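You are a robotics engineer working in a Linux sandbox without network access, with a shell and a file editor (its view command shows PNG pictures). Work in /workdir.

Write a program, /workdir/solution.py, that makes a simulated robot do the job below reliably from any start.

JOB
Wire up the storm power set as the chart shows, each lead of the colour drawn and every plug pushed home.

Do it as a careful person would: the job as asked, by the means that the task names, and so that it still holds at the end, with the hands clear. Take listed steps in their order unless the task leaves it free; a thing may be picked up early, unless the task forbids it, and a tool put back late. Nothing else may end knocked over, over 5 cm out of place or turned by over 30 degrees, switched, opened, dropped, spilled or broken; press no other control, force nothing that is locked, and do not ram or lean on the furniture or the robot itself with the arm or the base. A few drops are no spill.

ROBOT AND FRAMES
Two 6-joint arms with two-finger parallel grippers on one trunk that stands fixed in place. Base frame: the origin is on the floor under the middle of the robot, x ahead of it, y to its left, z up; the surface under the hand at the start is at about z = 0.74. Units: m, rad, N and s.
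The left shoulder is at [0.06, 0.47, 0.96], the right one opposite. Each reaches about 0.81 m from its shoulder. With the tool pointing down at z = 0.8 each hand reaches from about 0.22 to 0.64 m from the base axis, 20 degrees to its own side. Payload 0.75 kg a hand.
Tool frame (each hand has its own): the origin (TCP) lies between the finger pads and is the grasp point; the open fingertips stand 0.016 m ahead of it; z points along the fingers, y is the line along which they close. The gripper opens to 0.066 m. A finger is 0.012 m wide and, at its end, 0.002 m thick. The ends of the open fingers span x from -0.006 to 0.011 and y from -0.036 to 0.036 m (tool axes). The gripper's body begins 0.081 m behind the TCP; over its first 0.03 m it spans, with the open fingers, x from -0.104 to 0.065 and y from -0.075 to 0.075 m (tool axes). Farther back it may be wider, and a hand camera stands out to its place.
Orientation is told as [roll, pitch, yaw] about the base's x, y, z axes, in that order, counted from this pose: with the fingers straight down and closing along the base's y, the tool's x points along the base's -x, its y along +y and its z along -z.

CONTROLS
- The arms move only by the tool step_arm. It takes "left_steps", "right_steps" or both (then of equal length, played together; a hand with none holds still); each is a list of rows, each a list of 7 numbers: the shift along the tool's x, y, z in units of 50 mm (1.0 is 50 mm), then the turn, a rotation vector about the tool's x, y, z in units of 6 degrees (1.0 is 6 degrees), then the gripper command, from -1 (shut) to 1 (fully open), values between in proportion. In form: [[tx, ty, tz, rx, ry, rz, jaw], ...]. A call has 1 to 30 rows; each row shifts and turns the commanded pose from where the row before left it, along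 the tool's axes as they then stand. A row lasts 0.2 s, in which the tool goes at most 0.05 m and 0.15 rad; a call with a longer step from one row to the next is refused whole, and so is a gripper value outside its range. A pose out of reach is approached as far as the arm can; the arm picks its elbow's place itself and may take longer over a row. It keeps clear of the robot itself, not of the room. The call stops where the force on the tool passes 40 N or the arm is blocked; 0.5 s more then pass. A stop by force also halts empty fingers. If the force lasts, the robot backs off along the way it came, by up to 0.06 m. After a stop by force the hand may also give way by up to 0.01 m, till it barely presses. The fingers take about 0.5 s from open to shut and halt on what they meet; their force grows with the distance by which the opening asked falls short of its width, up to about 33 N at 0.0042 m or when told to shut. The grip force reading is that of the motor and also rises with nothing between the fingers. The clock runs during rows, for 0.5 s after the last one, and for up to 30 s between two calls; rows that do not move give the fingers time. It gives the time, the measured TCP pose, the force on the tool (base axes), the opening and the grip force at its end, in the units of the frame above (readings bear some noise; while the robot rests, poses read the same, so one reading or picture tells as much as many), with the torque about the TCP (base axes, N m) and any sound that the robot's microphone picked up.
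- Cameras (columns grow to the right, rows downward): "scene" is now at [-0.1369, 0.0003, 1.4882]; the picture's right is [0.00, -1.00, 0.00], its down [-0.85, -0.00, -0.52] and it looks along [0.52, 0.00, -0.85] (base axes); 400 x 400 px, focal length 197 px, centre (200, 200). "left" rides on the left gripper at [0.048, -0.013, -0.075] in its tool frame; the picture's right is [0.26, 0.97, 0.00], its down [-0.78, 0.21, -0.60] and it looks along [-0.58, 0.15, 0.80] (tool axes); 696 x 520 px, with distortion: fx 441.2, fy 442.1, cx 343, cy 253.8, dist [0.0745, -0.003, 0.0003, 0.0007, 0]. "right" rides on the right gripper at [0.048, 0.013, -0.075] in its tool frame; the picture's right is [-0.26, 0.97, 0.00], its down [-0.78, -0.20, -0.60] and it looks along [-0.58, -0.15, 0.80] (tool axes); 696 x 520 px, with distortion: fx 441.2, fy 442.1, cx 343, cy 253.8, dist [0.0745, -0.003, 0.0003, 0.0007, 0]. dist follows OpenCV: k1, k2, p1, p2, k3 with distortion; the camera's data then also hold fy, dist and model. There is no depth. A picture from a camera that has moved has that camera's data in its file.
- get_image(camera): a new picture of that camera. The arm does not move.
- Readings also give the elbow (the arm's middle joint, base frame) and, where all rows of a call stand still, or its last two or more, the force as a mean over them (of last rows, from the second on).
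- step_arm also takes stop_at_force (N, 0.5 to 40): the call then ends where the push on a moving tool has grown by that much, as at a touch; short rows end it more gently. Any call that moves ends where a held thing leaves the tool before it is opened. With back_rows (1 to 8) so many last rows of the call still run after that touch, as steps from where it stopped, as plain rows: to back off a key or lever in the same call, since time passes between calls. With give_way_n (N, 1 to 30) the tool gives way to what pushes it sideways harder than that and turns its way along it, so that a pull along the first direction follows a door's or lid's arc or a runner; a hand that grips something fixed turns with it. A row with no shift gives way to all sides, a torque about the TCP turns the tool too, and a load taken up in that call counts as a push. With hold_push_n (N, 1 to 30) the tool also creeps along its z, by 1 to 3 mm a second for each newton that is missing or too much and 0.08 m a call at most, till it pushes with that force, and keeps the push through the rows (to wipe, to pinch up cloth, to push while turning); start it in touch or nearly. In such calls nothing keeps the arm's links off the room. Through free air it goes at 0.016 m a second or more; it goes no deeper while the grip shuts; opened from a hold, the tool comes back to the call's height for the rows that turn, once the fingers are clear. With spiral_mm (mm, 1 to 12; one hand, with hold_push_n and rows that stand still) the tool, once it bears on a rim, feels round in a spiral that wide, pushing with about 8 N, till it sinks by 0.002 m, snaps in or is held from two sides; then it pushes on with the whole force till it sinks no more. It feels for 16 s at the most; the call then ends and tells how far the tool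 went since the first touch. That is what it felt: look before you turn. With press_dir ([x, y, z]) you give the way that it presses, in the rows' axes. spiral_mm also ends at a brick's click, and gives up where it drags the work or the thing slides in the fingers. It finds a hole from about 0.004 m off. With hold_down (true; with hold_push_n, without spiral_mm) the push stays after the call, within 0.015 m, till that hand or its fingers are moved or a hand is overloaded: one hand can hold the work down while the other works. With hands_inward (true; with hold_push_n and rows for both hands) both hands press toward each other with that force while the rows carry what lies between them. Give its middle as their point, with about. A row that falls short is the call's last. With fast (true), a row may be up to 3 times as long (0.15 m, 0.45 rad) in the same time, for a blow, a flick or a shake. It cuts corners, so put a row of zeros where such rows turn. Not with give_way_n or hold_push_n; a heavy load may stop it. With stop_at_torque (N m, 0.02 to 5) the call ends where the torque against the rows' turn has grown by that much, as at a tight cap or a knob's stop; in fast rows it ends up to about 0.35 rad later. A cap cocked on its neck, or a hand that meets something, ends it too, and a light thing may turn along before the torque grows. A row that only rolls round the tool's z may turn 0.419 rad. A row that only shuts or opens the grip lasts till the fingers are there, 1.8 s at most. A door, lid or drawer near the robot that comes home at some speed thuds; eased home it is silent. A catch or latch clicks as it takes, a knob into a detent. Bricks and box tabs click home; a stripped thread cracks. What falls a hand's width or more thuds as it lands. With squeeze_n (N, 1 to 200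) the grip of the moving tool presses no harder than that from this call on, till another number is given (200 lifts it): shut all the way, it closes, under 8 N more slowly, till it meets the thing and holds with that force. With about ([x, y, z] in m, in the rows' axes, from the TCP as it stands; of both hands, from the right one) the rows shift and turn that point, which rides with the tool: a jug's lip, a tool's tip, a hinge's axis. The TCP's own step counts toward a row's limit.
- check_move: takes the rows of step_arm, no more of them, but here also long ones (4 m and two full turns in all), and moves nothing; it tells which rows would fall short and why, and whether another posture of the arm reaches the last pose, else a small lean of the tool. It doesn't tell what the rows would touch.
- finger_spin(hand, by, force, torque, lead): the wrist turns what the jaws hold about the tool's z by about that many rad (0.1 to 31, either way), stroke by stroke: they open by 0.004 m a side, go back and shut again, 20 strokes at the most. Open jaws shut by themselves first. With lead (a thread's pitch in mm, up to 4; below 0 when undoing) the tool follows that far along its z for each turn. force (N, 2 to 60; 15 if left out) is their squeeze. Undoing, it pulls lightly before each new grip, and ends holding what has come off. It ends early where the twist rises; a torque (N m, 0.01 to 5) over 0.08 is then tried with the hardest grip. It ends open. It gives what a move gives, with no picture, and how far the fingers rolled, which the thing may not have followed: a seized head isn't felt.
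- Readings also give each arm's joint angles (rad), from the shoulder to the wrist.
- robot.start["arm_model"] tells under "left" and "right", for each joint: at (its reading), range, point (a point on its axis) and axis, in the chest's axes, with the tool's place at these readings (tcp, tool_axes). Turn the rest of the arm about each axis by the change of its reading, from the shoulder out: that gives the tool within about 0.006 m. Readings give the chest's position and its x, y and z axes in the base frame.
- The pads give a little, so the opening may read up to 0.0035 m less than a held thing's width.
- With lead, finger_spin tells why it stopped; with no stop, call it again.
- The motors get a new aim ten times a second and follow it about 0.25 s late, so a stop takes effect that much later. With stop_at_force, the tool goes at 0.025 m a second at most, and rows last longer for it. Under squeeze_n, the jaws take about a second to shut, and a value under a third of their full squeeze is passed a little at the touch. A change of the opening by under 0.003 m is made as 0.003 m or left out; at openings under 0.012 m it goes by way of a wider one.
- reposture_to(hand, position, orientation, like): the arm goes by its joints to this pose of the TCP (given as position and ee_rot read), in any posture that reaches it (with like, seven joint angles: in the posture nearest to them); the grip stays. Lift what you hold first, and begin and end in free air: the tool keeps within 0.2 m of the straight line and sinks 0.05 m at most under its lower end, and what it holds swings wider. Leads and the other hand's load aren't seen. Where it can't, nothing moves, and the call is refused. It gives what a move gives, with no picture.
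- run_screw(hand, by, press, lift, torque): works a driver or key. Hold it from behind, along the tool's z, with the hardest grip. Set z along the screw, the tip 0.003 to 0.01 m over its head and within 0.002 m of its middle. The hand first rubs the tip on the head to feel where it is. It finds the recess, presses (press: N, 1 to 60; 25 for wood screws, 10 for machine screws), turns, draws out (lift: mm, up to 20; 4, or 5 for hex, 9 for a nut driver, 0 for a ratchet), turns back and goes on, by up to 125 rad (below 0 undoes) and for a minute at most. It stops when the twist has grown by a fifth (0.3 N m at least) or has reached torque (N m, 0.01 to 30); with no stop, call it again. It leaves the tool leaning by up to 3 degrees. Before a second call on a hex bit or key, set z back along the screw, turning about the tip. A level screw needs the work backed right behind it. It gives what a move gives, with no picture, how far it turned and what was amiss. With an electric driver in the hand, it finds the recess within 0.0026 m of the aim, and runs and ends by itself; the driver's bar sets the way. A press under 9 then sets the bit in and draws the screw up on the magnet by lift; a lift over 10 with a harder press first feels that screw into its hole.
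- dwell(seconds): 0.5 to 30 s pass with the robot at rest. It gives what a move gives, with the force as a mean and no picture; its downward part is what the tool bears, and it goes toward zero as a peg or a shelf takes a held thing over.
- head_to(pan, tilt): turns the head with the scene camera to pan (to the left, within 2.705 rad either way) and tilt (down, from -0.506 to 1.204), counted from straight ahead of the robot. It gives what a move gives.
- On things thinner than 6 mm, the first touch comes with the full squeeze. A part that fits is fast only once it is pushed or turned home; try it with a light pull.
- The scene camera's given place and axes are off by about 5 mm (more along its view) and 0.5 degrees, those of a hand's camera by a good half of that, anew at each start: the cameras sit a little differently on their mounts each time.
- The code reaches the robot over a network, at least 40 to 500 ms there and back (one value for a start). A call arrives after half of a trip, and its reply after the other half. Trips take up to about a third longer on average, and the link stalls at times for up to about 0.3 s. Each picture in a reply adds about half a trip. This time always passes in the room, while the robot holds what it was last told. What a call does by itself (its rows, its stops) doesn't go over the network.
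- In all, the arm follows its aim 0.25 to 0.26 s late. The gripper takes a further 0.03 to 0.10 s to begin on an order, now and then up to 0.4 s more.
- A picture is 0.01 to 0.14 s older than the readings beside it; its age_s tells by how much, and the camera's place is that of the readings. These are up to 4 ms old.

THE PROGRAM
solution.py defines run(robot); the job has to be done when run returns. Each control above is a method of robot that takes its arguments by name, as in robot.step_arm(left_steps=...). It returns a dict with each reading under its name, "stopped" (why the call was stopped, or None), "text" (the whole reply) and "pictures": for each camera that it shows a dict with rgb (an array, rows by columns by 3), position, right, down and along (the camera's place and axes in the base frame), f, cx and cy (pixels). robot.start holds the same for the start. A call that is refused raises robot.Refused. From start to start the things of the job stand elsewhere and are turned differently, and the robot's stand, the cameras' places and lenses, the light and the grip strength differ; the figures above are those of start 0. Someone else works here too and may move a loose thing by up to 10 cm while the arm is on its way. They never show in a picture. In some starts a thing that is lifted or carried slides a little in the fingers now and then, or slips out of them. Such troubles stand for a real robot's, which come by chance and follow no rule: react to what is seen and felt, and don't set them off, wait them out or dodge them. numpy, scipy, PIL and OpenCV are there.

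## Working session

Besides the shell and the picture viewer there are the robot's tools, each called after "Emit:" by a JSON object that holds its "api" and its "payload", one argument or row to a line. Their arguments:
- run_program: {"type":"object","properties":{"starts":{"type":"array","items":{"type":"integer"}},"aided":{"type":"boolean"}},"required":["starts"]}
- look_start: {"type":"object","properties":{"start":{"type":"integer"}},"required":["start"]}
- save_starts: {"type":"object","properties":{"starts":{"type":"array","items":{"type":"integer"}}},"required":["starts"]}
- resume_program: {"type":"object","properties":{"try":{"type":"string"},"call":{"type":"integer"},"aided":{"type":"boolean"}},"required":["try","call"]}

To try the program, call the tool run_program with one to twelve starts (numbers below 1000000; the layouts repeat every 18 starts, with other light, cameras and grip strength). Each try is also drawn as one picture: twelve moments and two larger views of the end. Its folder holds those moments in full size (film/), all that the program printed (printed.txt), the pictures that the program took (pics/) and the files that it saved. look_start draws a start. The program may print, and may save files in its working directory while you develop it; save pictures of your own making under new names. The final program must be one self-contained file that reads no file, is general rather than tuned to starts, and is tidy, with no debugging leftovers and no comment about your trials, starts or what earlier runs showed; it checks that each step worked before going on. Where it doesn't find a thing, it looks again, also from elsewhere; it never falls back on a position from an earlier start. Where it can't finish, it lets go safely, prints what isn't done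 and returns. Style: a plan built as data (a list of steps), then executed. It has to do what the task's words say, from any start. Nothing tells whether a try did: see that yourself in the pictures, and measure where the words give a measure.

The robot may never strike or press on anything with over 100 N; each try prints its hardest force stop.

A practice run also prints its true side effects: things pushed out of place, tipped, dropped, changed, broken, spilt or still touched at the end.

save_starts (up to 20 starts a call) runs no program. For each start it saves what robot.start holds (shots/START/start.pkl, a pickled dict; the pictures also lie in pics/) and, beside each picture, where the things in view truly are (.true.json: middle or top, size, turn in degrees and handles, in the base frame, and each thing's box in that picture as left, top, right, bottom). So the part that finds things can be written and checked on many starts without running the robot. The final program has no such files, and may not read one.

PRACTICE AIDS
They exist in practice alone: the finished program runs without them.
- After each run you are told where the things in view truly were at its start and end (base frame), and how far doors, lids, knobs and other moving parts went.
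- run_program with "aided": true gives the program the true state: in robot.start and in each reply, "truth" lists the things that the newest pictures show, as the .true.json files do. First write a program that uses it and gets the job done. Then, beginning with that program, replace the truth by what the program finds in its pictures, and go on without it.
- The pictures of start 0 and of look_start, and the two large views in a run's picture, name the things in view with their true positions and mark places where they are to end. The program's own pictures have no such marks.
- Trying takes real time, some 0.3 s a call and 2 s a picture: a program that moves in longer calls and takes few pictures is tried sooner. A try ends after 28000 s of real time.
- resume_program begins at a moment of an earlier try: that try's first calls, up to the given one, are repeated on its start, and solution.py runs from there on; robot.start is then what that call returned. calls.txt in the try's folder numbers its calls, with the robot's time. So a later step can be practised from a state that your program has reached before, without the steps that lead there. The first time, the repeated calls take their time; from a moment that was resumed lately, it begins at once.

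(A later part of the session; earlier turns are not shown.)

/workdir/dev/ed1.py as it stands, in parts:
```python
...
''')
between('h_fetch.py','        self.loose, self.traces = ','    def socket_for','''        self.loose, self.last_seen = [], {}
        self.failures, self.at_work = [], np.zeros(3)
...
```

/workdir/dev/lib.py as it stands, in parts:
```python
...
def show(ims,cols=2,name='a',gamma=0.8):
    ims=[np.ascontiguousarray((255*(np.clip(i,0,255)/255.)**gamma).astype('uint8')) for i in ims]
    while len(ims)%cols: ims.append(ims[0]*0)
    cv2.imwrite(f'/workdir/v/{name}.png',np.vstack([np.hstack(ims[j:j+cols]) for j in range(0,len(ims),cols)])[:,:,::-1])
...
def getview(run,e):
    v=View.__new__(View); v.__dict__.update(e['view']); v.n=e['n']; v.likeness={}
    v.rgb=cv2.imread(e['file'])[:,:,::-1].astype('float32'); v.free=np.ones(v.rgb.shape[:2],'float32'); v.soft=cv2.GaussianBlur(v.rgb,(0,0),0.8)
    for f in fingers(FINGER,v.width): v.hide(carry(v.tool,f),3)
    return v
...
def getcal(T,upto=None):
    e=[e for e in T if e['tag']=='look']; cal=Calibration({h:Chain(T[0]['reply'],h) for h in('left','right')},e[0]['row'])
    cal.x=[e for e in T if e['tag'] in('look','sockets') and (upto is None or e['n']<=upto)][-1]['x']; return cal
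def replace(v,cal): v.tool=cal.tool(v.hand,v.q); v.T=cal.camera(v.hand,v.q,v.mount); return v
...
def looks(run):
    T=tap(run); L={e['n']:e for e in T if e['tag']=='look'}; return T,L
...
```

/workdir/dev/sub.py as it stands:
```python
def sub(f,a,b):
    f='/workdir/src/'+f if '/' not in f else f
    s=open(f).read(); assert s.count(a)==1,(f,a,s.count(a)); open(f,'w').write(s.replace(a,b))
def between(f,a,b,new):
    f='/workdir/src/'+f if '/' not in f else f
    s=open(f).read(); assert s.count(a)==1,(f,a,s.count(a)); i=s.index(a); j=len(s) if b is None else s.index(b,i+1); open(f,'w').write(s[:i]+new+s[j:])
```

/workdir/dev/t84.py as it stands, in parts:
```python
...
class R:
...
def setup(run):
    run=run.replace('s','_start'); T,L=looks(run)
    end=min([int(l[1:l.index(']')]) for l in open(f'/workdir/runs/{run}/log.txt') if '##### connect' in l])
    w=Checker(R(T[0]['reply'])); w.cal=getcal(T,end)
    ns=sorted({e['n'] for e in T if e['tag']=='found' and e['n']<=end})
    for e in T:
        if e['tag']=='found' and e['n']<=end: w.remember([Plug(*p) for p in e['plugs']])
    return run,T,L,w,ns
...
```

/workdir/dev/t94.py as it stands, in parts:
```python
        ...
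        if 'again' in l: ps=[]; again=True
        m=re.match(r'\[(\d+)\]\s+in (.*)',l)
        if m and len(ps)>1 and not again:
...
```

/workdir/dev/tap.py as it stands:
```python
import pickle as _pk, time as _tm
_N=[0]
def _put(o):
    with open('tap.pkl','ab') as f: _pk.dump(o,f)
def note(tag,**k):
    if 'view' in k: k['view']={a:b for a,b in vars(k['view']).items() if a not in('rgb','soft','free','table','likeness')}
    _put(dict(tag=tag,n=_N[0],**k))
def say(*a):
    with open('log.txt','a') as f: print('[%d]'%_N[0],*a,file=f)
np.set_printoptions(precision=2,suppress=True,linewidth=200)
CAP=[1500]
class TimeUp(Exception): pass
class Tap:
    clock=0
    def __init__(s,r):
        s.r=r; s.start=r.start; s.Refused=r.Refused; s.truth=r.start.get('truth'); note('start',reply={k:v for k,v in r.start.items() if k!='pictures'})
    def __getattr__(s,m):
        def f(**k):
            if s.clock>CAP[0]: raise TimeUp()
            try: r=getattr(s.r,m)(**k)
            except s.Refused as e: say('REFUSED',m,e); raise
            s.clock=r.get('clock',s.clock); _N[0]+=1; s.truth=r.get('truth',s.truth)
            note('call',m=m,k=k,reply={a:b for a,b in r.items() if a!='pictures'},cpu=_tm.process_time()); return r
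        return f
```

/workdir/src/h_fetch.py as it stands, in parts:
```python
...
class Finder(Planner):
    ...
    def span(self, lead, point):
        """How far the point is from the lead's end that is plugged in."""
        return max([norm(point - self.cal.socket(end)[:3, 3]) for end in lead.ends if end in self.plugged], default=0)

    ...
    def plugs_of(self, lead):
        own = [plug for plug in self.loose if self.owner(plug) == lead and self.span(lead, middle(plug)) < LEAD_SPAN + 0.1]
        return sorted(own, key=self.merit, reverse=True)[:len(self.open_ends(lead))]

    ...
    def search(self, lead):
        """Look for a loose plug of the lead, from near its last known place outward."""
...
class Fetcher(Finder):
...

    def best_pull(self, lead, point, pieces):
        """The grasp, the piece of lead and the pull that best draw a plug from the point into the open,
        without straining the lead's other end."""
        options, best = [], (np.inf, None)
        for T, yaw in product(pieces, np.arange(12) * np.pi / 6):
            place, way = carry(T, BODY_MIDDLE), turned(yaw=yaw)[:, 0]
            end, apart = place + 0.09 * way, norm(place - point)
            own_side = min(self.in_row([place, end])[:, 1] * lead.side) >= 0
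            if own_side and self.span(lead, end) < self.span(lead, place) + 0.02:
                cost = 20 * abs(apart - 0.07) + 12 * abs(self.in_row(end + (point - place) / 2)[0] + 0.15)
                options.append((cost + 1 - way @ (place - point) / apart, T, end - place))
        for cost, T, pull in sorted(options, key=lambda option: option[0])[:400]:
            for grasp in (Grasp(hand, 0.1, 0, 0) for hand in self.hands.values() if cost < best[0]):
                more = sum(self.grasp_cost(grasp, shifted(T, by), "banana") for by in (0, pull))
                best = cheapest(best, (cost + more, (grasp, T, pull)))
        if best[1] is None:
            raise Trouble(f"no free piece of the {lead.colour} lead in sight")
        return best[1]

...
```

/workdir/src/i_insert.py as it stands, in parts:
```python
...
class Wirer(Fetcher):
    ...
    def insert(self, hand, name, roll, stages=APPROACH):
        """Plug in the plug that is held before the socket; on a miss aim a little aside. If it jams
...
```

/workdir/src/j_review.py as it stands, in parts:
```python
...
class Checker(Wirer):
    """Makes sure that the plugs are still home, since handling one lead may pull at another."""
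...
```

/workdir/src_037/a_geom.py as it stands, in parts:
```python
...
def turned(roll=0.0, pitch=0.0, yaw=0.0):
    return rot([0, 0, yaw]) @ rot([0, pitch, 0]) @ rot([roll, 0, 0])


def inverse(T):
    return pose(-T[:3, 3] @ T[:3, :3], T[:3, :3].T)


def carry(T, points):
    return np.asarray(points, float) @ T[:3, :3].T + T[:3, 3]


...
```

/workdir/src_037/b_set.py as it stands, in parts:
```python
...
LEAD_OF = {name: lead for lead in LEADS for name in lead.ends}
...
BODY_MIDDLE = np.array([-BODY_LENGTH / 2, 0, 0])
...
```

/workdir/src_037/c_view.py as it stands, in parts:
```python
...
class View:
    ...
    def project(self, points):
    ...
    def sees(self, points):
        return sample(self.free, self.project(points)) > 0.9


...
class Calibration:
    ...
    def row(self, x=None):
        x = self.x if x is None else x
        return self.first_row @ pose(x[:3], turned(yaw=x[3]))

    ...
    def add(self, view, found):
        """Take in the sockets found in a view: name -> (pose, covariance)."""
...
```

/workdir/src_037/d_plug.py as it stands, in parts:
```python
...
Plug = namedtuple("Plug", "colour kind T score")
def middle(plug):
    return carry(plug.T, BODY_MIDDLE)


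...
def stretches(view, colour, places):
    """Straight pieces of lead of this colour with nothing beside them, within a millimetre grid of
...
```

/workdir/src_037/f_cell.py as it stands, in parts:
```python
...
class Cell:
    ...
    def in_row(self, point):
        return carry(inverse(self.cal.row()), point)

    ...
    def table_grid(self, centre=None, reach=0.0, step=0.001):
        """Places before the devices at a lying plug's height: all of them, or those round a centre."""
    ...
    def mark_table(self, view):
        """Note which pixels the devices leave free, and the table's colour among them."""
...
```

```bash
cd /workdir; python3 - <<'E'
import sys; sys.path.insert(0,'dev')
from sub import *
f='h_fetch.py'
between(f,'''    def best_pull(''','''        for cost, T, pull in sorted(''','''    def is_tail(self, lead, point, piece):
        """Whether the piece of lead lies right behind a plug that is known to be at the point."""
        poses = [inverse(plug.T) @ piece for plug in self.plugs_of(lead) if norm(middle(plug) - point) < 0.02]
        return any(norm(carry(T, BODY_MIDDLE) * [0.3, 1, 0] + [0.021, 0, 0]) < 0.014 and abs(T[1, 0]) < 0.5 for T in poses)

    def best_pull(self, lead, point, pieces):
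        """The grasp, the piece of lead and the pull that best draw a plug from the point into the open,
        without straining the lead's other end. A lead that is folded back to that end is drawn sideways,
        since it springs back from a pull along it."""
        options, best, folded = [], (np.inf, None), 0 < self.span(lead, point) < 0.13
        for T in pieces:
            place, tail = carry(T, BODY_MIDDLE), self.is_tail(lead, point, T)
            for way in (turned(yaw=yaw)[:, 0] for yaw in np.arange(12) * np.pi / 6):
                end, apart = place + 0.09 * way, norm(place - point)
                own_side = min(self.in_row([place, end])[:, 1] * lead.side) >= 0
                if own_side and self.span(lead, end) < self.span(lead, place) + (0.08 if folded and tail else 0.02):
                    cost = 20 * abs(apart - 0.07) + 12 * abs(self.in_row(end + (point - place) / 2)[0] + 0.15) + (not tail)
                    options.append((cost + abs(way @ (place - point) / apart - (0.3 if folded else 1)), T, end - place))
''')
E
cd dev; cat > t95.py <<'E'
from t84 import *
import lib,re
lib.say=say; lib.note=note
ims=[]
for run in sys.argv[1:]:
    run=run.replace('s','_start'); T,L=looks(run); lines=open(f'/workdir/runs/{run}/log.txt').read().split('\n')
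    plugged=set(); lead=None
    for l in lines:
        m=re.match(r'\[(\d+)\]\s+in (.*)',l)
        if m: plugged.add(m[2])
        m=re.match(r'\[(\d+)\]\s+EMPTY (.*)',l)
        if m: plugged.discard(m[2])
        m=re.search(r"ends=\('(.*?)'",l)
        if m: lead=LEAD_OF[m[1]]
        m=re.match(r'\[(\d+)\] tug (\w+) \[(.*?)\] \[(.*?)\] (\S+) \[(.*?)\]',l)
        if m:
            n=int(m[1]); w=Checker(R(T[0]['reply'])); w.cal=getcal(T,n); w.plugged=set(plugged)
            point=carry(w.cal.row(),np.array(m[3].split(),float)/1e3)
            fs=[Plug(*p) for e in T if e['tag']=='found' and e['n']<=n and e['colour']==lead.colour for p in e['plugs']]
            w.loose=[p for p in fs if norm(middle(p)-point)<0.01][-1:]
            views=[]
            for k in sorted(k for k in L if k<=n)[-3:]:
                v=getview(run,L[k]); w.mark_table(v); views.append(v)
            pieces=[P for v in views for P in stretches(v,lead.colour,w.table_grid(point,0.17))]
            g,P,pull=w.best_pull(lead,point,pieces)
            print(run,n,'old',m[4],m[6],'new',(w.in_row(carry(P,BODY_MIDDLE))*1e3).round(),(pull*1e3).round(),'tail',w.is_tail(lead,point,P),len(w.loose),flush=True)
            v=max(views,key=lambda v:v.sees(np.array([point,carry(P,BODY_MIDDLE)])).sum()); im=v.rgb.copy(); I=lambda p:tuple(map(int,v.project(p)))
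            o=carry(w.cal.row(),np.array(m[4].split(),float)/1e3)
            cv2.arrowedLine(im,I(o),I(o+np.array(m[6].split(),float)/1e3),(0,0,255),2); a=carry(P,BODY_MIDDLE); cv2.arrowedLine(im,I(a),I(a+pull),(255,0,255),2); cv2.circle(im,I(point),6,(255,255,0),1)
            im=cv2.resize(im[::-1,::-1],None,fx=.55,fy=.55,interpolation=cv2.INTER_AREA); cv2.putText(im,'%s %d'%(run,n),(2,14),0,.5,(255,255,0)); ims.append(im)
show(ims,4)
E
rm -f ../v/a.png; grep -l "\] tug " ../runs/03[0347]*/log.txt | tr '\n' ' '; python3 t95.py 037s244 037s234 037s240 034s174 034s198
```

```text
../runs/033_start149/log.txt ../runs/033_start152/log.txt ../runs/033_start156/log.txt ../runs/034_start174/log.txt ../runs/037_start234/log.txt ../runs/037_start240/log.txt ../runs/037_start244/log.txt ../runs/037_start248/log.txt 037_start244 356 old -86.43  -2.28 -33.5   0. 90.  0. new [-93.   4. -33.] [-78.  45.   0.] tail True 1
037_start244 379 old -86.02  96.98 -33.5  -45.   -77.94   0.   new [-62.  67. -33.] [-90.   0.   0.] tail True 1
037_start244 400 old -85.12  -4.52 -33.5   0. 90.  0. new [-85.  -5. -33.] [-78.  45.   0.] tail True 1
037_start244 435 old -75.24  94.53 -33.5  -77.94  45.     0.   new [-52.  68. -33.] [-78.  45.   0.] tail True 1
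037_start244 490 old -99.97  41.22 -33.5    0. -90.   0. new [-90.  38. -33.] [-78. -45.   0.] tail True 1
037_start244 623 old -84.05 -27.82 -33.5  -90.   0.   0. new [-84. -28. -33.] [-90.   0.   0.] tail True 1
037_start234 372 old -89.52 -15.75 -33.5  -90.   0.   0. new [-90. -16. -33.] [-90.   0.   0.] tail True 1
037_start240 246 old -143.   -19.   -33.5  0. 90.  0. new [-143.  -21.  -33.] [ 0. 90.  0.] tail True 1
034_start174 324 old -166.95   70.97  -33.5  45.   77.94  0.   new [-167.   71.  -33.] [45. 78.  0.] tail False 0
```

View /workdir/v/a.png

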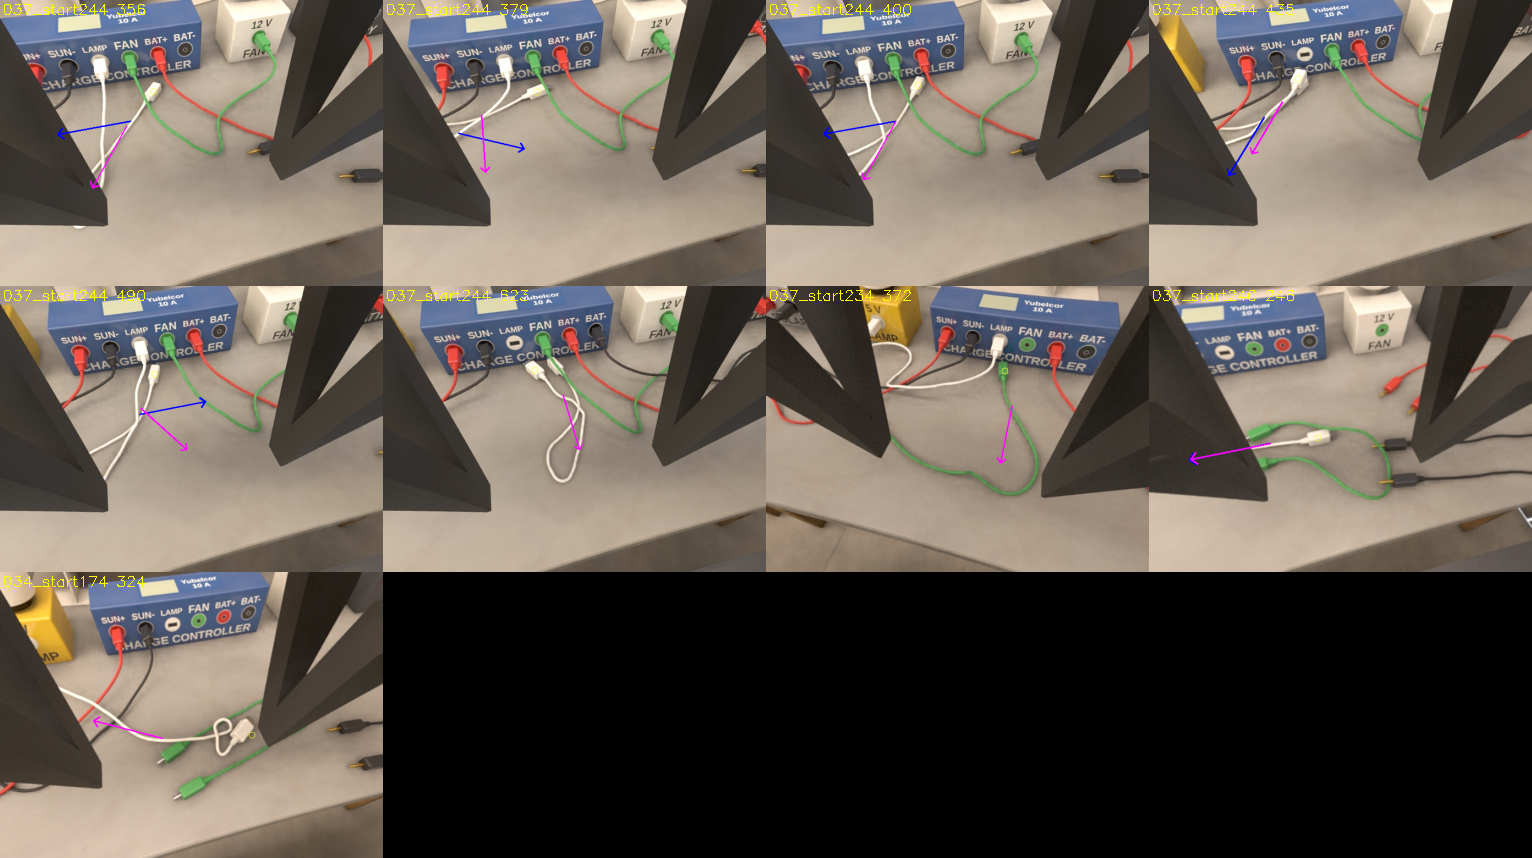

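```bash
cd /workdir; python3 - <<'E'
import sys; sys.path.insert(0,'dev')
from sub import *
sub('h_fetch.py','''if own_side and self.span(lead, end) < self.span(lead, place) + (0.08 if folded and tail else 0.02):''','''if own_side and (folded and tail or self.span(lead, end) < self.span(lead, place) + 0.02):''')
E
cd dev; python3 t95.py 037s244; cd ..; sed -i 's/CAP=\[1500\]/CAP=[1800]/' dev/tap.py; dev/build.sh
```

```text
037_start244 356 old -86.43  -2.28 -33.5   0. 90.  0. new [-93.   4. -33.] [-78. -45.   0.] tail True 1
037_start244 379 old -86.02  96.98 -33.5  -45.   -77.94   0.   new [-52.  43. -33.] [-90.   0.   0.] tail True 1
037_start244 400 old -85.12  -4.52 -33.5   0. 90.  0. new [-85.  -5. -33.] [-78. -45.   0.] tail True 1
037_start244 435 old -75.24  94.53 -33.5  -77.94  45.     0.   new [-52.  68. -33.] [-78.  45.   0.] tail True 1
037_start244 490 old -99.97  41.22 -33.5    0. -90.   0. new [-90.  38. -33.] [-78. -45.   0.] tail True 1
037_start244 623 old -84.05 -27.82 -33.5  -90.   0.   0. new [-84. -28. -33.] [-90.   0.   0.] tail True 1
2003 solution.py
```

Emit:
{"api": "run_program", "payload": {
  "starts": [252,254,257,258,260,261,262,263,265,266,268,269],
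  "aided": true
}}

```text
start 252: the program ran to its end; ended at 921 s after 470 calls; force stops 0; side effects: none; picture: runs/038_start252/film.png
truly, at the start (base frame, m): red lead middle [0.294, 0.379, 0.742]; green lead middle [0.433, -0.106, 0.746]; black lead middle [0.476, 0.289, 0.742]; black plug middle [0.473, 0.145, 0.746], turned 159.0 degrees; black plug middle [0.428, 0.163, 0.746], turned 159.0 degrees; red lead middle [0.52, -0.404, 0.742]; red plug middle [0.479, -0.285, 0.746], turned 30.0 degrees; red plug middle [0.521, -0.26, 0.746], turned 30.0 degrees; white lead middle [0.4, -0.034, 0.742]; white plug middle [0.463, -0.133, 0.746], turned -159.0 degrees; white plug middle [0.418, -0.15, 0.746], turned -160.0 degrees; black lead middle [0.352, -0.366, 0.742]; black plug middle [0.303, -0.234, 0.746], turned 11.0 degrees; black plug middle [0.35, -0.225, 0.746], turned 11.0 degrees
truly, at the end (base frame, m): red lead middle [0.428, 0.262, 0.757]; red plug middle [0.534, 0.405, 0.78], turned -90.0 degrees; green lead middle [0.428, -0.111, 0.759]; black lead middle [0.458, 0.253, 0.761]; black plug middle [0.534, 0.365, 0.78], turned -90.0 degrees; red lead middle [0.442, -0.245, 0.757]; red plug middle [0.534, -0.365, 0.78], turned -90.0 degrees; white lead middle [0.44, 0.114, 0.762]; black lead middle [0.422, -0.254, 0.759]
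All twelve plugs are home.

start 254: the program ran to its end; ended at 807 s after 474 calls; force stops 0; side effects: none; picture: runs/038_start254/film.png
truly, at the start (base frame, m): red lead middle [0.328, 0.359, 0.743]; green lead middle [0.319, -0.009, 0.742]; green plug middle [0.377, 0.093, 0.746], turned -18.0 degrees; black lead middle [0.37, 0.348, 0.743]; black plug middle [0.448, 0.243, 0.746], turned -166.0 degrees; black plug middle [0.414, 0.207, 0.746], turned -152.0 degrees; red lead middle [0.49, -0.242, 0.742]; red plug middle [0.441, -0.111, 0.746], turned 11.0 degrees; red plug middle [0.488, -0.102, 0.746], turned 11.0 degrees; white lead middle [0.511, 0.125, 0.742]; white plug middle [0.493, 0.006, 0.746], turned 142.0 degrees; white plug middle [0.455, 0.035, 0.746], turned 142.0 degrees; black lead middle [0.328, -0.282, 0.742]; black plug middle [0.336, -0.142, 0.746], turned -13.0 degrees; black plug middle [0.383, -0.153, 0.746], turned -13.0 degrees; wiring chart middle [0.781, 0.038, 0.918], turned -96.0 degrees
truly, at the end (base frame, m): red lead middle [0.431, 0.313, 0.76]; red plug middle [0.534, 0.455, 0.78], turned -89.0 degrees; green lead middle [0.427, -0.068, 0.76]; black lead middle [0.477, 0.302, 0.768]; black plug middle [0.534, 0.415, 0.78], turned -90.0 degrees; red lead middle [0.463, -0.175, 0.76]; white lead middle [0.477, 0.187, 0.769]; black lead middle [0.423, -0.203, 0.758]
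All twelve plugs are home.

start 257: the program ran to its end; ended at 821 s after 424 calls; force stops 0; side effects: none; picture: runs/038_start257/film.png
truly, at the start (base frame, m): red lead middle [0.241, 0.261, 0.742]; red plug middle [0.287, 0.128, 0.746], turned -171.0 degrees; red plug middle [0.239, 0.121, 0.746], turned -171.0 degrees; green lead middle [0.309, -0.08, 0.742]; green plug middle [0.274, 0.032, 0.746], turned 6.0 degrees; black lead middle [0.387, 0.335, 0.742]; black plug middle [0.457, 0.214, 0.746], turned -160.0 degrees; black plug middle [0.412, 0.197, 0.746], turned -160.0 degrees; red lead middle [0.451, -0.356, 0.743]; red plug middle [0.41, -0.227, 0.746], turned 13.0 degrees; red plug middle [0.457, -0.216, 0.746], turned 13.0 degrees; white lead middle [0.449, 0.095, 0.742]; white plug middle [0.43, -0.023, 0.746], turned 154.0 degrees; white plug middle [0.387, -0.002, 0.746], turned 154.0 degrees; black lead middle [0.4, -0.331, 0.742]; black plug middle [0.298, -0.234, 0.746], turned 36.0 degrees
truly, at the end (base frame, m): red lead middle [0.374, 0.203, 0.759]; red plug middle [0.484, 0.355, 0.78], turned -90.0 degrees; green lead middle [0.378, -0.174, 0.761]; black lead middle [0.373, 0.163, 0.757]; black plug middle [0.484, 0.315, 0.78], turned -90.0 degrees; red lead middle [0.419, -0.281, 0.759]; white lead middle [0.428, 0.09, 0.762]; black lead middle [0.428, -0.316, 0.761]; black plug middle [0.484, -0.455, 0.78], turned -90.0 degrees
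All twelve plugs are home.

start 258: the program ran to its end; ended at 826 s after 440 calls; force stops 0; side effects: none; picture: runs/038_start258/film.png
truly, at the start (base frame, m): red lead middle [0.252, 0.21, 0.743]; green lead middle [0.303, -0.244, 0.758]; green plug middle [0.372, -0.155, 0.746], turned -3.0 degrees; black lead middle [0.306, 0.139, 0.742]; black plug middle [0.395, 0.03, 0.746], turned -150.0 degrees; black plug middle [0.353, 0.007, 0.746], turned -151.0 degrees; red lead middle [0.437, -0.495, 0.742]; red plug middle [0.367, -0.381, 0.746], turned 33.0 degrees; red plug middle [0.408, -0.355, 0.746], turned 33.0 degrees; white lead middle [0.438, -0.145, 0.742]; white plug middle [0.428, -0.262, 0.746], turned 163.0 degrees; white plug middle [0.382, -0.247, 0.746], turned 163.0 degrees; black lead middle [0.267, -0.452, 0.742]; wiring chart middle [0.771, -0.17, 0.918], turned -87.0 degrees
truly, at the end (base frame, m): red lead middle [0.374, 0.104, 0.758]; red plug middle [0.484, 0.255, 0.78], turned -90.0 degrees; green lead middle [0.384, -0.255, 0.771]; black lead middle [0.381, 0.088, 0.759]; black plug middle [0.484, 0.215, 0.78], turned -90.0 degrees; red lead middle [0.387, -0.391, 0.76]; red plug middle [0.483, -0.515, 0.78], turned -90.0 degrees; white lead middle [0.449, -0.02, 0.768]; black lead middle [0.373, -0.407, 0.759]; black plug middle [0.484, -0.555, 0.78], turned -90.0 degrees
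All twelve plugs are home.

start 260: the program ran to its end; ended at 1332 s after 661 calls; force stops 0; side effects: none; picture: runs/038_start260/film.png
truly, at the start (base frame, m): red lead middle [0.363, 0.342, 0.742]; red plug middle [0.279, 0.229, 0.746], turned 153.0 degrees; green lead middle [0.316, 0.024, 0.742]; green plug middle [0.281, 0.136, 0.746], turned 5.0 degrees; black lead middle [0.446, 0.295, 0.742]; black plug middle [0.433, 0.155, 0.746], turned 157.0 degrees; black plug middle [0.388, 0.173, 0.746], turned 157.0 degrees; red lead middle [0.336, -0.36, 0.743]; red plug middle [0.397, -0.231, 0.746], turned -32.0 degrees; red plug middle [0.433, -0.263, 0.746], turned -31.0 degrees; white lead middle [0.407, 0.031, 0.742]; white plug middle [0.438, -0.082, 0.746], turned -176.0 degrees; white plug middle [0.39, -0.085, 0.746], turned -177.0 degrees; black lead middle [0.289, -0.42, 0.743]; black plug middle [0.281, -0.283, 0.746], turned -6.0 degrees; black plug middle [0.329, -0.283, 0.747], turned -9.0 degrees
truly, at the end (base frame, m): red lead middle [0.398, 0.203, 0.758]; red plug middle [0.484, 0.355, 0.78], turned -90.0 degrees; green lead middle [0.379, -0.168, 0.767]; black lead middle [0.456, 0.109, 0.797]; black plug middle [0.483, 0.314, 0.78], turned -89.0 degrees; red lead middle [0.375, -0.266, 0.752]; white lead middle [0.472, 0.044, 0.795]; black lead middle [0.408, -0.312, 0.768]; black plug middle [0.484, -0.455, 0.78], turned -90.0 degrees
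All twelve plugs are home.

start 261: the program ran to its end; ended at 926 s after 487 calls; force stops 0; side effects: none; picture: runs/038_start261/film.png
truly, at the start (base frame, m): red lead middle [0.316, 0.347, 0.742]; red plug middle [0.361, 0.215, 0.746], turned -171.0 degrees; red plug middle [0.313, 0.207, 0.746], turned -171.0 degrees; green lead middle [0.334, -0.123, 0.755]; green plug middle [0.291, -0.02, 0.746], turned -10.0 degrees; green plug middle [0.338, -0.028, 0.746], turned -10.0 degrees; black lead middle [0.487, 0.382, 0.742]; black plug middle [0.48, 0.239, 0.746], turned 156.0 degrees; black plug middle [0.436, 0.258, 0.746], turned 156.0 degrees; red lead middle [0.511, -0.393, 0.742]; red plug middle [0.52, -0.253, 0.746], turned 6.0 degrees; white lead middle [0.504, -0.023, 0.742]; white plug middle [0.502, -0.14, 0.746], turned 168.0 degrees; white plug middle [0.455, -0.129, 0.746], turned 168.0 degrees; black lead middle [0.315, -0.323, 0.742]; black plug middle [0.315, -0.182, 0.746], turned -10.0 degrees
truly, at the end (base frame, m): red lead middle [0.424, 0.253, 0.757]; red plug middle [0.533, 0.405, 0.78], turned -90.0 degrees; green lead middle [0.434, -0.135, 0.77]; black lead middle [0.434, 0.242, 0.758]; black plug middle [0.534, 0.365, 0.78], turned -90.0 degrees; red lead middle [0.423, -0.22, 0.759]; white lead middle [0.455, 0.144, 0.771]; black lead middle [0.448, -0.255, 0.756]
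All twelve plugs are home.

start 262: the program ran to its end; ended at 816 s after 427 calls; force stops 0; side effects: none; picture: runs/038_start262/film.png
truly, at the start (base frame, m): red lead middle [0.321, 0.278, 0.743]; green lead middle [0.325, -0.072, 0.742]; black lead middle [0.373, 0.226, 0.743]; black plug middle [0.414, 0.094, 0.746], turned -173.0 degrees; black plug middle [0.368, 0.085, 0.747], turned -175.0 degrees; red lead middle [0.36, -0.386, 0.743]; red plug middle [0.406, -0.254, 0.746], turned -26.0 degrees; red plug middle [0.449, -0.276, 0.746], turned -28.0 degrees; white lead middle [0.366, 0.021, 0.743]; white plug middle [0.388, -0.095, 0.746], turned 179.0 degrees; white plug middle [0.339, -0.093, 0.747], turned 179.0 degrees; black lead middle [0.28, -0.498, 0.743]; black plug middle [0.262, -0.353, 0.746], turned 1.0 degrees; black plug middle [0.291, -0.367, 0.747], turned 9.0 degrees
truly, at the end (base frame, m): red lead middle [0.429, 0.175, 0.771]; red plug middle [0.484, 0.305, 0.78], turned -90.0 degrees; green lead middle [0.388, -0.203, 0.768]; black lead middle [0.379, 0.112, 0.755]; black plug middle [0.484, 0.265, 0.78], turned -90.0 degrees; red lead middle [0.376, -0.317, 0.754]; red plug middle [0.484, -0.465, 0.78], turned -90.0 degrees; white lead middle [0.379, 0.02, 0.764]; black lead middle [0.402, -0.353, 0.76]; black plug middle [0.484, -0.505, 0.78], turned -90.0 degrees
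All twelve plugs are home.

start 263: the program ran to its end; ended at 822 s after 445 calls; force stops 0; side effects: none; picture: runs/038_start263/film.png
truly, at the start (base frame, m): red lead middle [0.268, 0.325, 0.74]; green lead middle [0.307, -0.137, 0.742]; green plug middle [0.358, -0.031, 0.746], turned -14.0 degrees; black lead middle [0.468, 0.363, 0.742]; black plug middle [0.45, 0.221, 0.746], turned 153.0 degrees; black plug middle [0.407, 0.243, 0.746], turned 153.0 degrees; red lead middle [0.478, -0.36, 0.742]; red plug middle [0.4, -0.244, 0.746], turned 24.0 degrees; red plug middle [0.443, -0.224, 0.746], turned 24.0 degrees; white lead middle [0.412, 0.01, 0.742]; white plug middle [0.497, -0.07, 0.746], turned -145.0 degrees; white plug middle [0.458, -0.098, 0.746], turned -145.0 degrees; black lead middle [0.338, -0.367, 0.742]; black plug middle [0.305, -0.231, 0.746], turned 4.0 degrees; black plug middle [0.353, -0.228, 0.746], turned 4.0 degrees
truly, at the end (base frame, m): red lead middle [0.423, 0.254, 0.759]; red plug middle [0.533, 0.405, 0.78], turned -90.0 degrees; green lead middle [0.428, -0.123, 0.762]; black lead middle [0.431, 0.239, 0.76]; black plug middle [0.534, 0.365, 0.78], turned -90.0 degrees; red lead middle [0.451, -0.253, 0.761]; white lead middle [0.427, 0.117, 0.761]; black lead middle [0.423, -0.257, 0.759]
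All twelve plugs are home.

start 265: the program ran to its end; ended at 786 s after 429 calls; force stops 0; side effects: none; picture: runs/038_start265/film.png
truly, at the start (base frame, m): red lead middle [0.244, 0.241, 0.742]; red plug middle [0.286, 0.107, 0.746], turned -172.0 degrees; red plug middle [0.239, 0.101, 0.746], turned -172.0 degrees; green lead middle [0.301, -0.234, 0.742]; green plug middle [0.301, -0.117, 0.746], turned 12.0 degrees; black lead middle [0.469, 0.162, 0.742]; black plug middle [0.463, 0.019, 0.746], turned 144.0 degrees; black plug middle [0.424, 0.048, 0.746], turned 144.0 degrees; red lead middle [0.4, -0.469, 0.742]; red plug middle [0.376, -0.331, 0.746], turned 0.0 degrees; red plug middle [0.424, -0.331, 0.746], turned 0.0 degrees; white lead middle [0.444, -0.108, 0.742]; white plug middle [0.465, -0.224, 0.746], turned 178.0 degrees; white plug middle [0.417, -0.222, 0.746], turned 178.0 degrees; black lead middle [0.312, -0.49, 0.742]; black plug middle [0.289, -0.352, 0.746], turned -1.0 degrees
truly, at the end (base frame, m): red lead middle [0.375, 0.153, 0.756]; red plug middle [0.484, 0.305, 0.78], turned -90.0 degrees; green lead middle [0.39, -0.232, 0.77]; black lead middle [0.413, 0.118, 0.761]; black plug middle [0.484, 0.265, 0.78], turned -90.0 degrees; red lead middle [0.392, -0.347, 0.759]; red plug middle [0.483, -0.465, 0.78], turned -90.0 degrees; white lead middle [0.381, 0.031, 0.764]; black lead middle [0.373, -0.357, 0.758]; black plug middle [0.484, -0.505, 0.78], turned -90.0 degrees
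All twelve plugs are home.

start 266: the program ran to its end; ended at 953 s after 436 calls; force stops 0; side effects: none; picture: runs/038_start266/film.png
truly, at the start (base frame, m): red lead middle [0.324, 0.218, 0.742]; red plug middle [0.352, 0.08, 0.746], turned -178.0 degrees; red plug middle [0.304, 0.079, 0.746], turned -178.0 degrees; green lead middle [0.307, -0.151, 0.742]; green plug middle [0.295, -0.034, 0.746], turned -6.0 degrees; green plug middle [0.343, -0.04, 0.746], turned -6.0 degrees; black lead middle [0.492, 0.181, 0.742]; black plug middle [0.498, 0.038, 0.746], turned 162.0 degrees; black plug middle [0.453, 0.053, 0.746], turned 162.0 degrees; red lead middle [0.43, -0.395, 0.742]; red plug middle [0.394, -0.259, 0.746], turned 5.0 degrees; red plug middle [0.442, -0.255, 0.746], turned 5.0 degrees; white lead middle [0.414, -0.01, 0.742]; white plug middle [0.486, -0.103, 0.746], turned -154.0 degrees; white plug middle [0.442, -0.124, 0.746], turned -154.0 degrees; black lead middle [0.307, -0.447, 0.742]
truly, at the end (base frame, m): red lead middle [0.424, 0.152, 0.757]; red plug middle [0.533, 0.305, 0.78], turned -90.0 degrees; green lead middle [0.427, -0.218, 0.76]; black lead middle [0.468, 0.122, 0.758]; black plug middle [0.534, 0.265, 0.78], turned -90.0 degrees; red lead middle [0.431, -0.323, 0.76]; red plug middle [0.534, -0.465, 0.78], turned -90.0 degrees; white lead middle [0.427, 0.018, 0.761]; black lead middle [0.422, -0.353, 0.759]; black plug middle [0.534, -0.505, 0.78], turned -90.0 degrees
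All twelve plugs are home.

start 268: the program ran to its end; ended at 880 s after 483 calls; force stops 0; side effects: none; picture: runs/038_start268/film.png
truly, at the start (base frame, m): red lead middle [0.267, 0.188, 0.74]; red plug middle [0.35, 0.075, 0.746], turned -153.0 degrees; red plug middle [0.307, 0.054, 0.746], turned -153.0 degrees; green lead middle [0.344, -0.21, 0.742]; green plug middle [0.321, -0.095, 0.746], turned 0.0 degrees; green plug middle [0.369, -0.095, 0.746], turned -1.0 degrees; black lead middle [0.497, 0.237, 0.742]; black plug middle [0.512, 0.095, 0.746], turned 165.0 degrees; black plug middle [0.466, 0.107, 0.746], turned 165.0 degrees; red lead middle [0.519, -0.378, 0.742]; red plug middle [0.479, -0.252, 0.746], turned 22.0 degrees; red plug middle [0.524, -0.234, 0.746], turned 22.0 degrees; white lead middle [0.482, 0.001, 0.742]; white plug middle [0.479, -0.116, 0.746], turned 166.0 degrees; white plug middle [0.432, -0.105, 0.746], turned 166.0 degrees; black lead middle [0.317, -0.458, 0.742]
truly, at the end (base frame, m): red lead middle [0.425, 0.153, 0.757]; red plug middle [0.534, 0.305, 0.78], turned -90.0 degrees; green lead middle [0.428, -0.224, 0.761]; black lead middle [0.433, 0.114, 0.759]; black plug middle [0.534, 0.265, 0.78], turned -90.0 degrees; red lead middle [0.435, -0.343, 0.757]; red plug middle [0.533, -0.465, 0.78], turned -90.0 degrees; white lead middle [0.459, 0.026, 0.768]; black lead middle [0.423, -0.353, 0.758]; black plug middle [0.534, -0.505, 0.78], turned -90.0 degrees
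All twelve plugs are home.

start 269: the program ran to its end; ended at 833 s after 440 calls; force stops 0; side effects: none; picture: runs/038_start269/film.png
truly, at the start (base frame, m): red lead middle [0.41, 0.355, 0.742]; red plug middle [0.364, 0.223, 0.746], turned 151.0 degrees; red plug middle [0.322, 0.246, 0.746], turned 151.0 degrees; green lead middle [0.35, 0.014, 0.742]; green plug middle [0.357, 0.133, 0.746], turned 13.0 degrees; black lead middle [0.522, 0.367, 0.772]; black plug middle [0.496, 0.239, 0.746], turned 156.0 degrees; black plug middle [0.452, 0.258, 0.746], turned 156.0 degrees; red lead middle [0.472, -0.324, 0.742]; red plug middle [0.411, -0.204, 0.746], turned 27.0 degrees; red plug middle [0.453, -0.182, 0.746], turned 27.0 degrees; white lead middle [0.465, 0.142, 0.742]; white plug middle [0.429, 0.03, 0.746], turned 150.0 degrees; white plug middle [0.388, 0.054, 0.746], turned 150.0 degrees; black lead middle [0.344, -0.26, 0.742]; black plug middle [0.346, -0.119, 0.746], turned -11.0 degrees
truly, at the end (base frame, m): red lead middle [0.437, 0.309, 0.764]; red plug middle [0.534, 0.455, 0.78], turned -90.0 degrees; green lead middle [0.427, -0.066, 0.761]; black lead middle [0.441, 0.277, 0.771]; black plug middle [0.534, 0.415, 0.78], turned -90.0 degrees; red lead middle [0.438, -0.191, 0.76]; white lead middle [0.467, 0.174, 0.766]; black lead middle [0.423, -0.207, 0.759]
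All twelve plugs are home.
```

```bash
cd /workdir && cp -r src src_038 && python3 dev/sm.py 038 | head -150
```

```text
== 252 
  SUN-@147 [solar -] gone73 s1 [SUN-]
  SUN+@268 [solar +] [SUN+]
  LAMP@360 lay [lamp] gone218 s2 [LAMP]
  BAT+@537 [battery +] [BAT+]
  FAN@659 [fan] gone359 s1 [FAN]
  BAT-@778 [battery -] [BAT-]
  REVIEW@917 
  END [] 921.0
== 254 
  SUN-@128 [solar -] [SUN-]
  SUN+@227 [solar +] [SUN+]
  LAMP@314 miss196 NOGO197 lay EMPTY lamp [LAMP] [lamp]
  BAT+@489 [battery +] [BAT+]
  BAT-@587 [battery -] [BAT-]
  FAN@675 [fan] [FAN]
  REVIEW@804 
  END [] 807.4
== 257 
  BAT+@138 [battery +] [BAT+]
  BAT-@249 [battery -] [BAT-]
  FAN@355 [fan] [FAN]
  LAMP@460 [lamp] [LAMP]
  SUN-@573 [solar -] [SUN-]
  SUN+@682 [solar +] [SUN+]
  REVIEW@817 
  END [] 821.1
== 258 
  SUN-@135 [solar -] [SUN-]
  SUN+@248 [solar +] [SUN+]
  LAMP@353 [lamp] [LAMP]
  BAT+@459 [battery +] gone264 s1 [BAT+]
  BAT-@578 [battery -] [BAT-]
  FAN@687 [fan] [FAN]
  REVIEW@821 
  END [] 825.8
== 260 
  SUN-@130 [solar -] [SUN-]
  LAMP@248 SHIFTED113 lay [lamp] [LAMP]
  BAT+@396 [battery +] [BAT+]
  FAN@494 UNSOUND255 lay restless276 [fan] UNSOUND322 lay miss358 miss369 STOP377 EMPTY FAN s1 HEMMED397 TUG403 s1 [FAN]
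  SUN+@925 SHIFTED472 lay [solar +] [SUN+]
  BAT-@1096 [battery -] gone584 s2 SHIFTED605 lay [BAT-]
  REVIEW@1327 
  END [] 1331.4
== 261 
  SUN-@156 [solar -] [SUN-]
  SUN+@267 [solar +] [SUN+]
  LAMP@357 lay [lamp] gone227 s2 [LAMP]
  BAT+@545 [battery +] SHIFTED309 lay [BAT+]
  BAT-@687 gone351 [battery -] s1 [BAT-]
  FAN@799 [fan] [FAN]
  REVIEW@922 
  END [] 925.5
== 262 
  SUN-@127 [solar -] [SUN-]
  SUN+@240 [solar +] [SUN+]
  BAT+@345 [battery +] [BAT+]
  FAN@443 [fan] [FAN]
  LAMP@545 [lamp] [LAMP]
  BAT-@666 [battery -] [BAT-]
  REVIEW@812 
  END [] 816.0
== 263 
  SUN-@132 [solar -] [SUN-]
  SUN+@248 [solar +] [SUN+]
  LAMP@340 miss184 [lamp] [LAMP]
  BAT+@456 [battery +] lay [BAT+]
  FAN@588 [fan] [FAN]
  BAT-@683 [battery -] [BAT-]
  REVIEW@818 
  END [] 821.5
== 265 
  SUN-@130 [solar -] [SUN-]
  SUN+@244 [solar +] [SUN+]
  LAMP@339 [lamp] [LAMP]
  BAT+@441 [battery +] gone258 s1 [BAT+]
  FAN@547 [fan] [FAN]
  BAT-@645 [battery -] [BAT-]
  REVIEW@782 
  END [] 785.7
== 266 
  SUN-@140 [solar -] gone73 s1 [SUN-]
  SUN+@286 [solar +] [SUN+]
  LAMP@392 lay [lamp] [LAMP]
  BAT+@563 [battery +] [BAT+]
  FAN@678 [fan] [FAN]
  BAT-@794 [battery -] [BAT-]
  REVIEW@947 
  END [] 952.3
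== 268 
  SUN-@126 lay [solar -] [SUN-]
  SUN+@283 [solar +] [SUN+]
  LAMP@366 lay [lamp] [LAMP]
  BAT+@522 lay [battery +] [BAT+]
  FAN@651 [fan] [FAN]
  BAT-@749 [battery -] [BAT-]
  REVIEW@876 
  END [] 880.4
== 269 
  SUN-@116 [solar -] [SUN-]
  SUN+@248 [solar +] gone138 s1 [SUN+]
  LAMP@363 [lamp] [LAMP]
  BAT+@470 [battery +] [BAT+]
  BAT-@579 [battery -] [BAT-]
  FAN@680 [fan] gone393 s1 [FAN]
  REVIEW@829 
  END [] 833.2
```

```bash
cd /workdir && ls runs/038_start260 runs/038_start260/film && wc -l src/*
```

```text
runs/038_start260:
calls.txt
film
film.png
log.txt
pics
printed.txt
solution.py
tap.pkl

runs/038_start260/film:
00_0s.png
01_45s.png
02_107s.png
03_176s.png
04_254s.png
05_351s.png
06_436s.png
07_601s.png
08_827s.png
09_1019s.png
10_1197s.png
11_1332s.png
   137 src/a_geom.py
    58 src/b_set.py
   238 src/c_view.py
   297 src/d_plug.py
   114 src/e_hand.py
   226 src/f_cell.py
   106 src/g_grasp.py
   413 src/h_fetch.py
    11 src/head.py
   215 src/i_insert.py
   130 src/j_review.py
    34 src/z_plan.py
  1979 total
```

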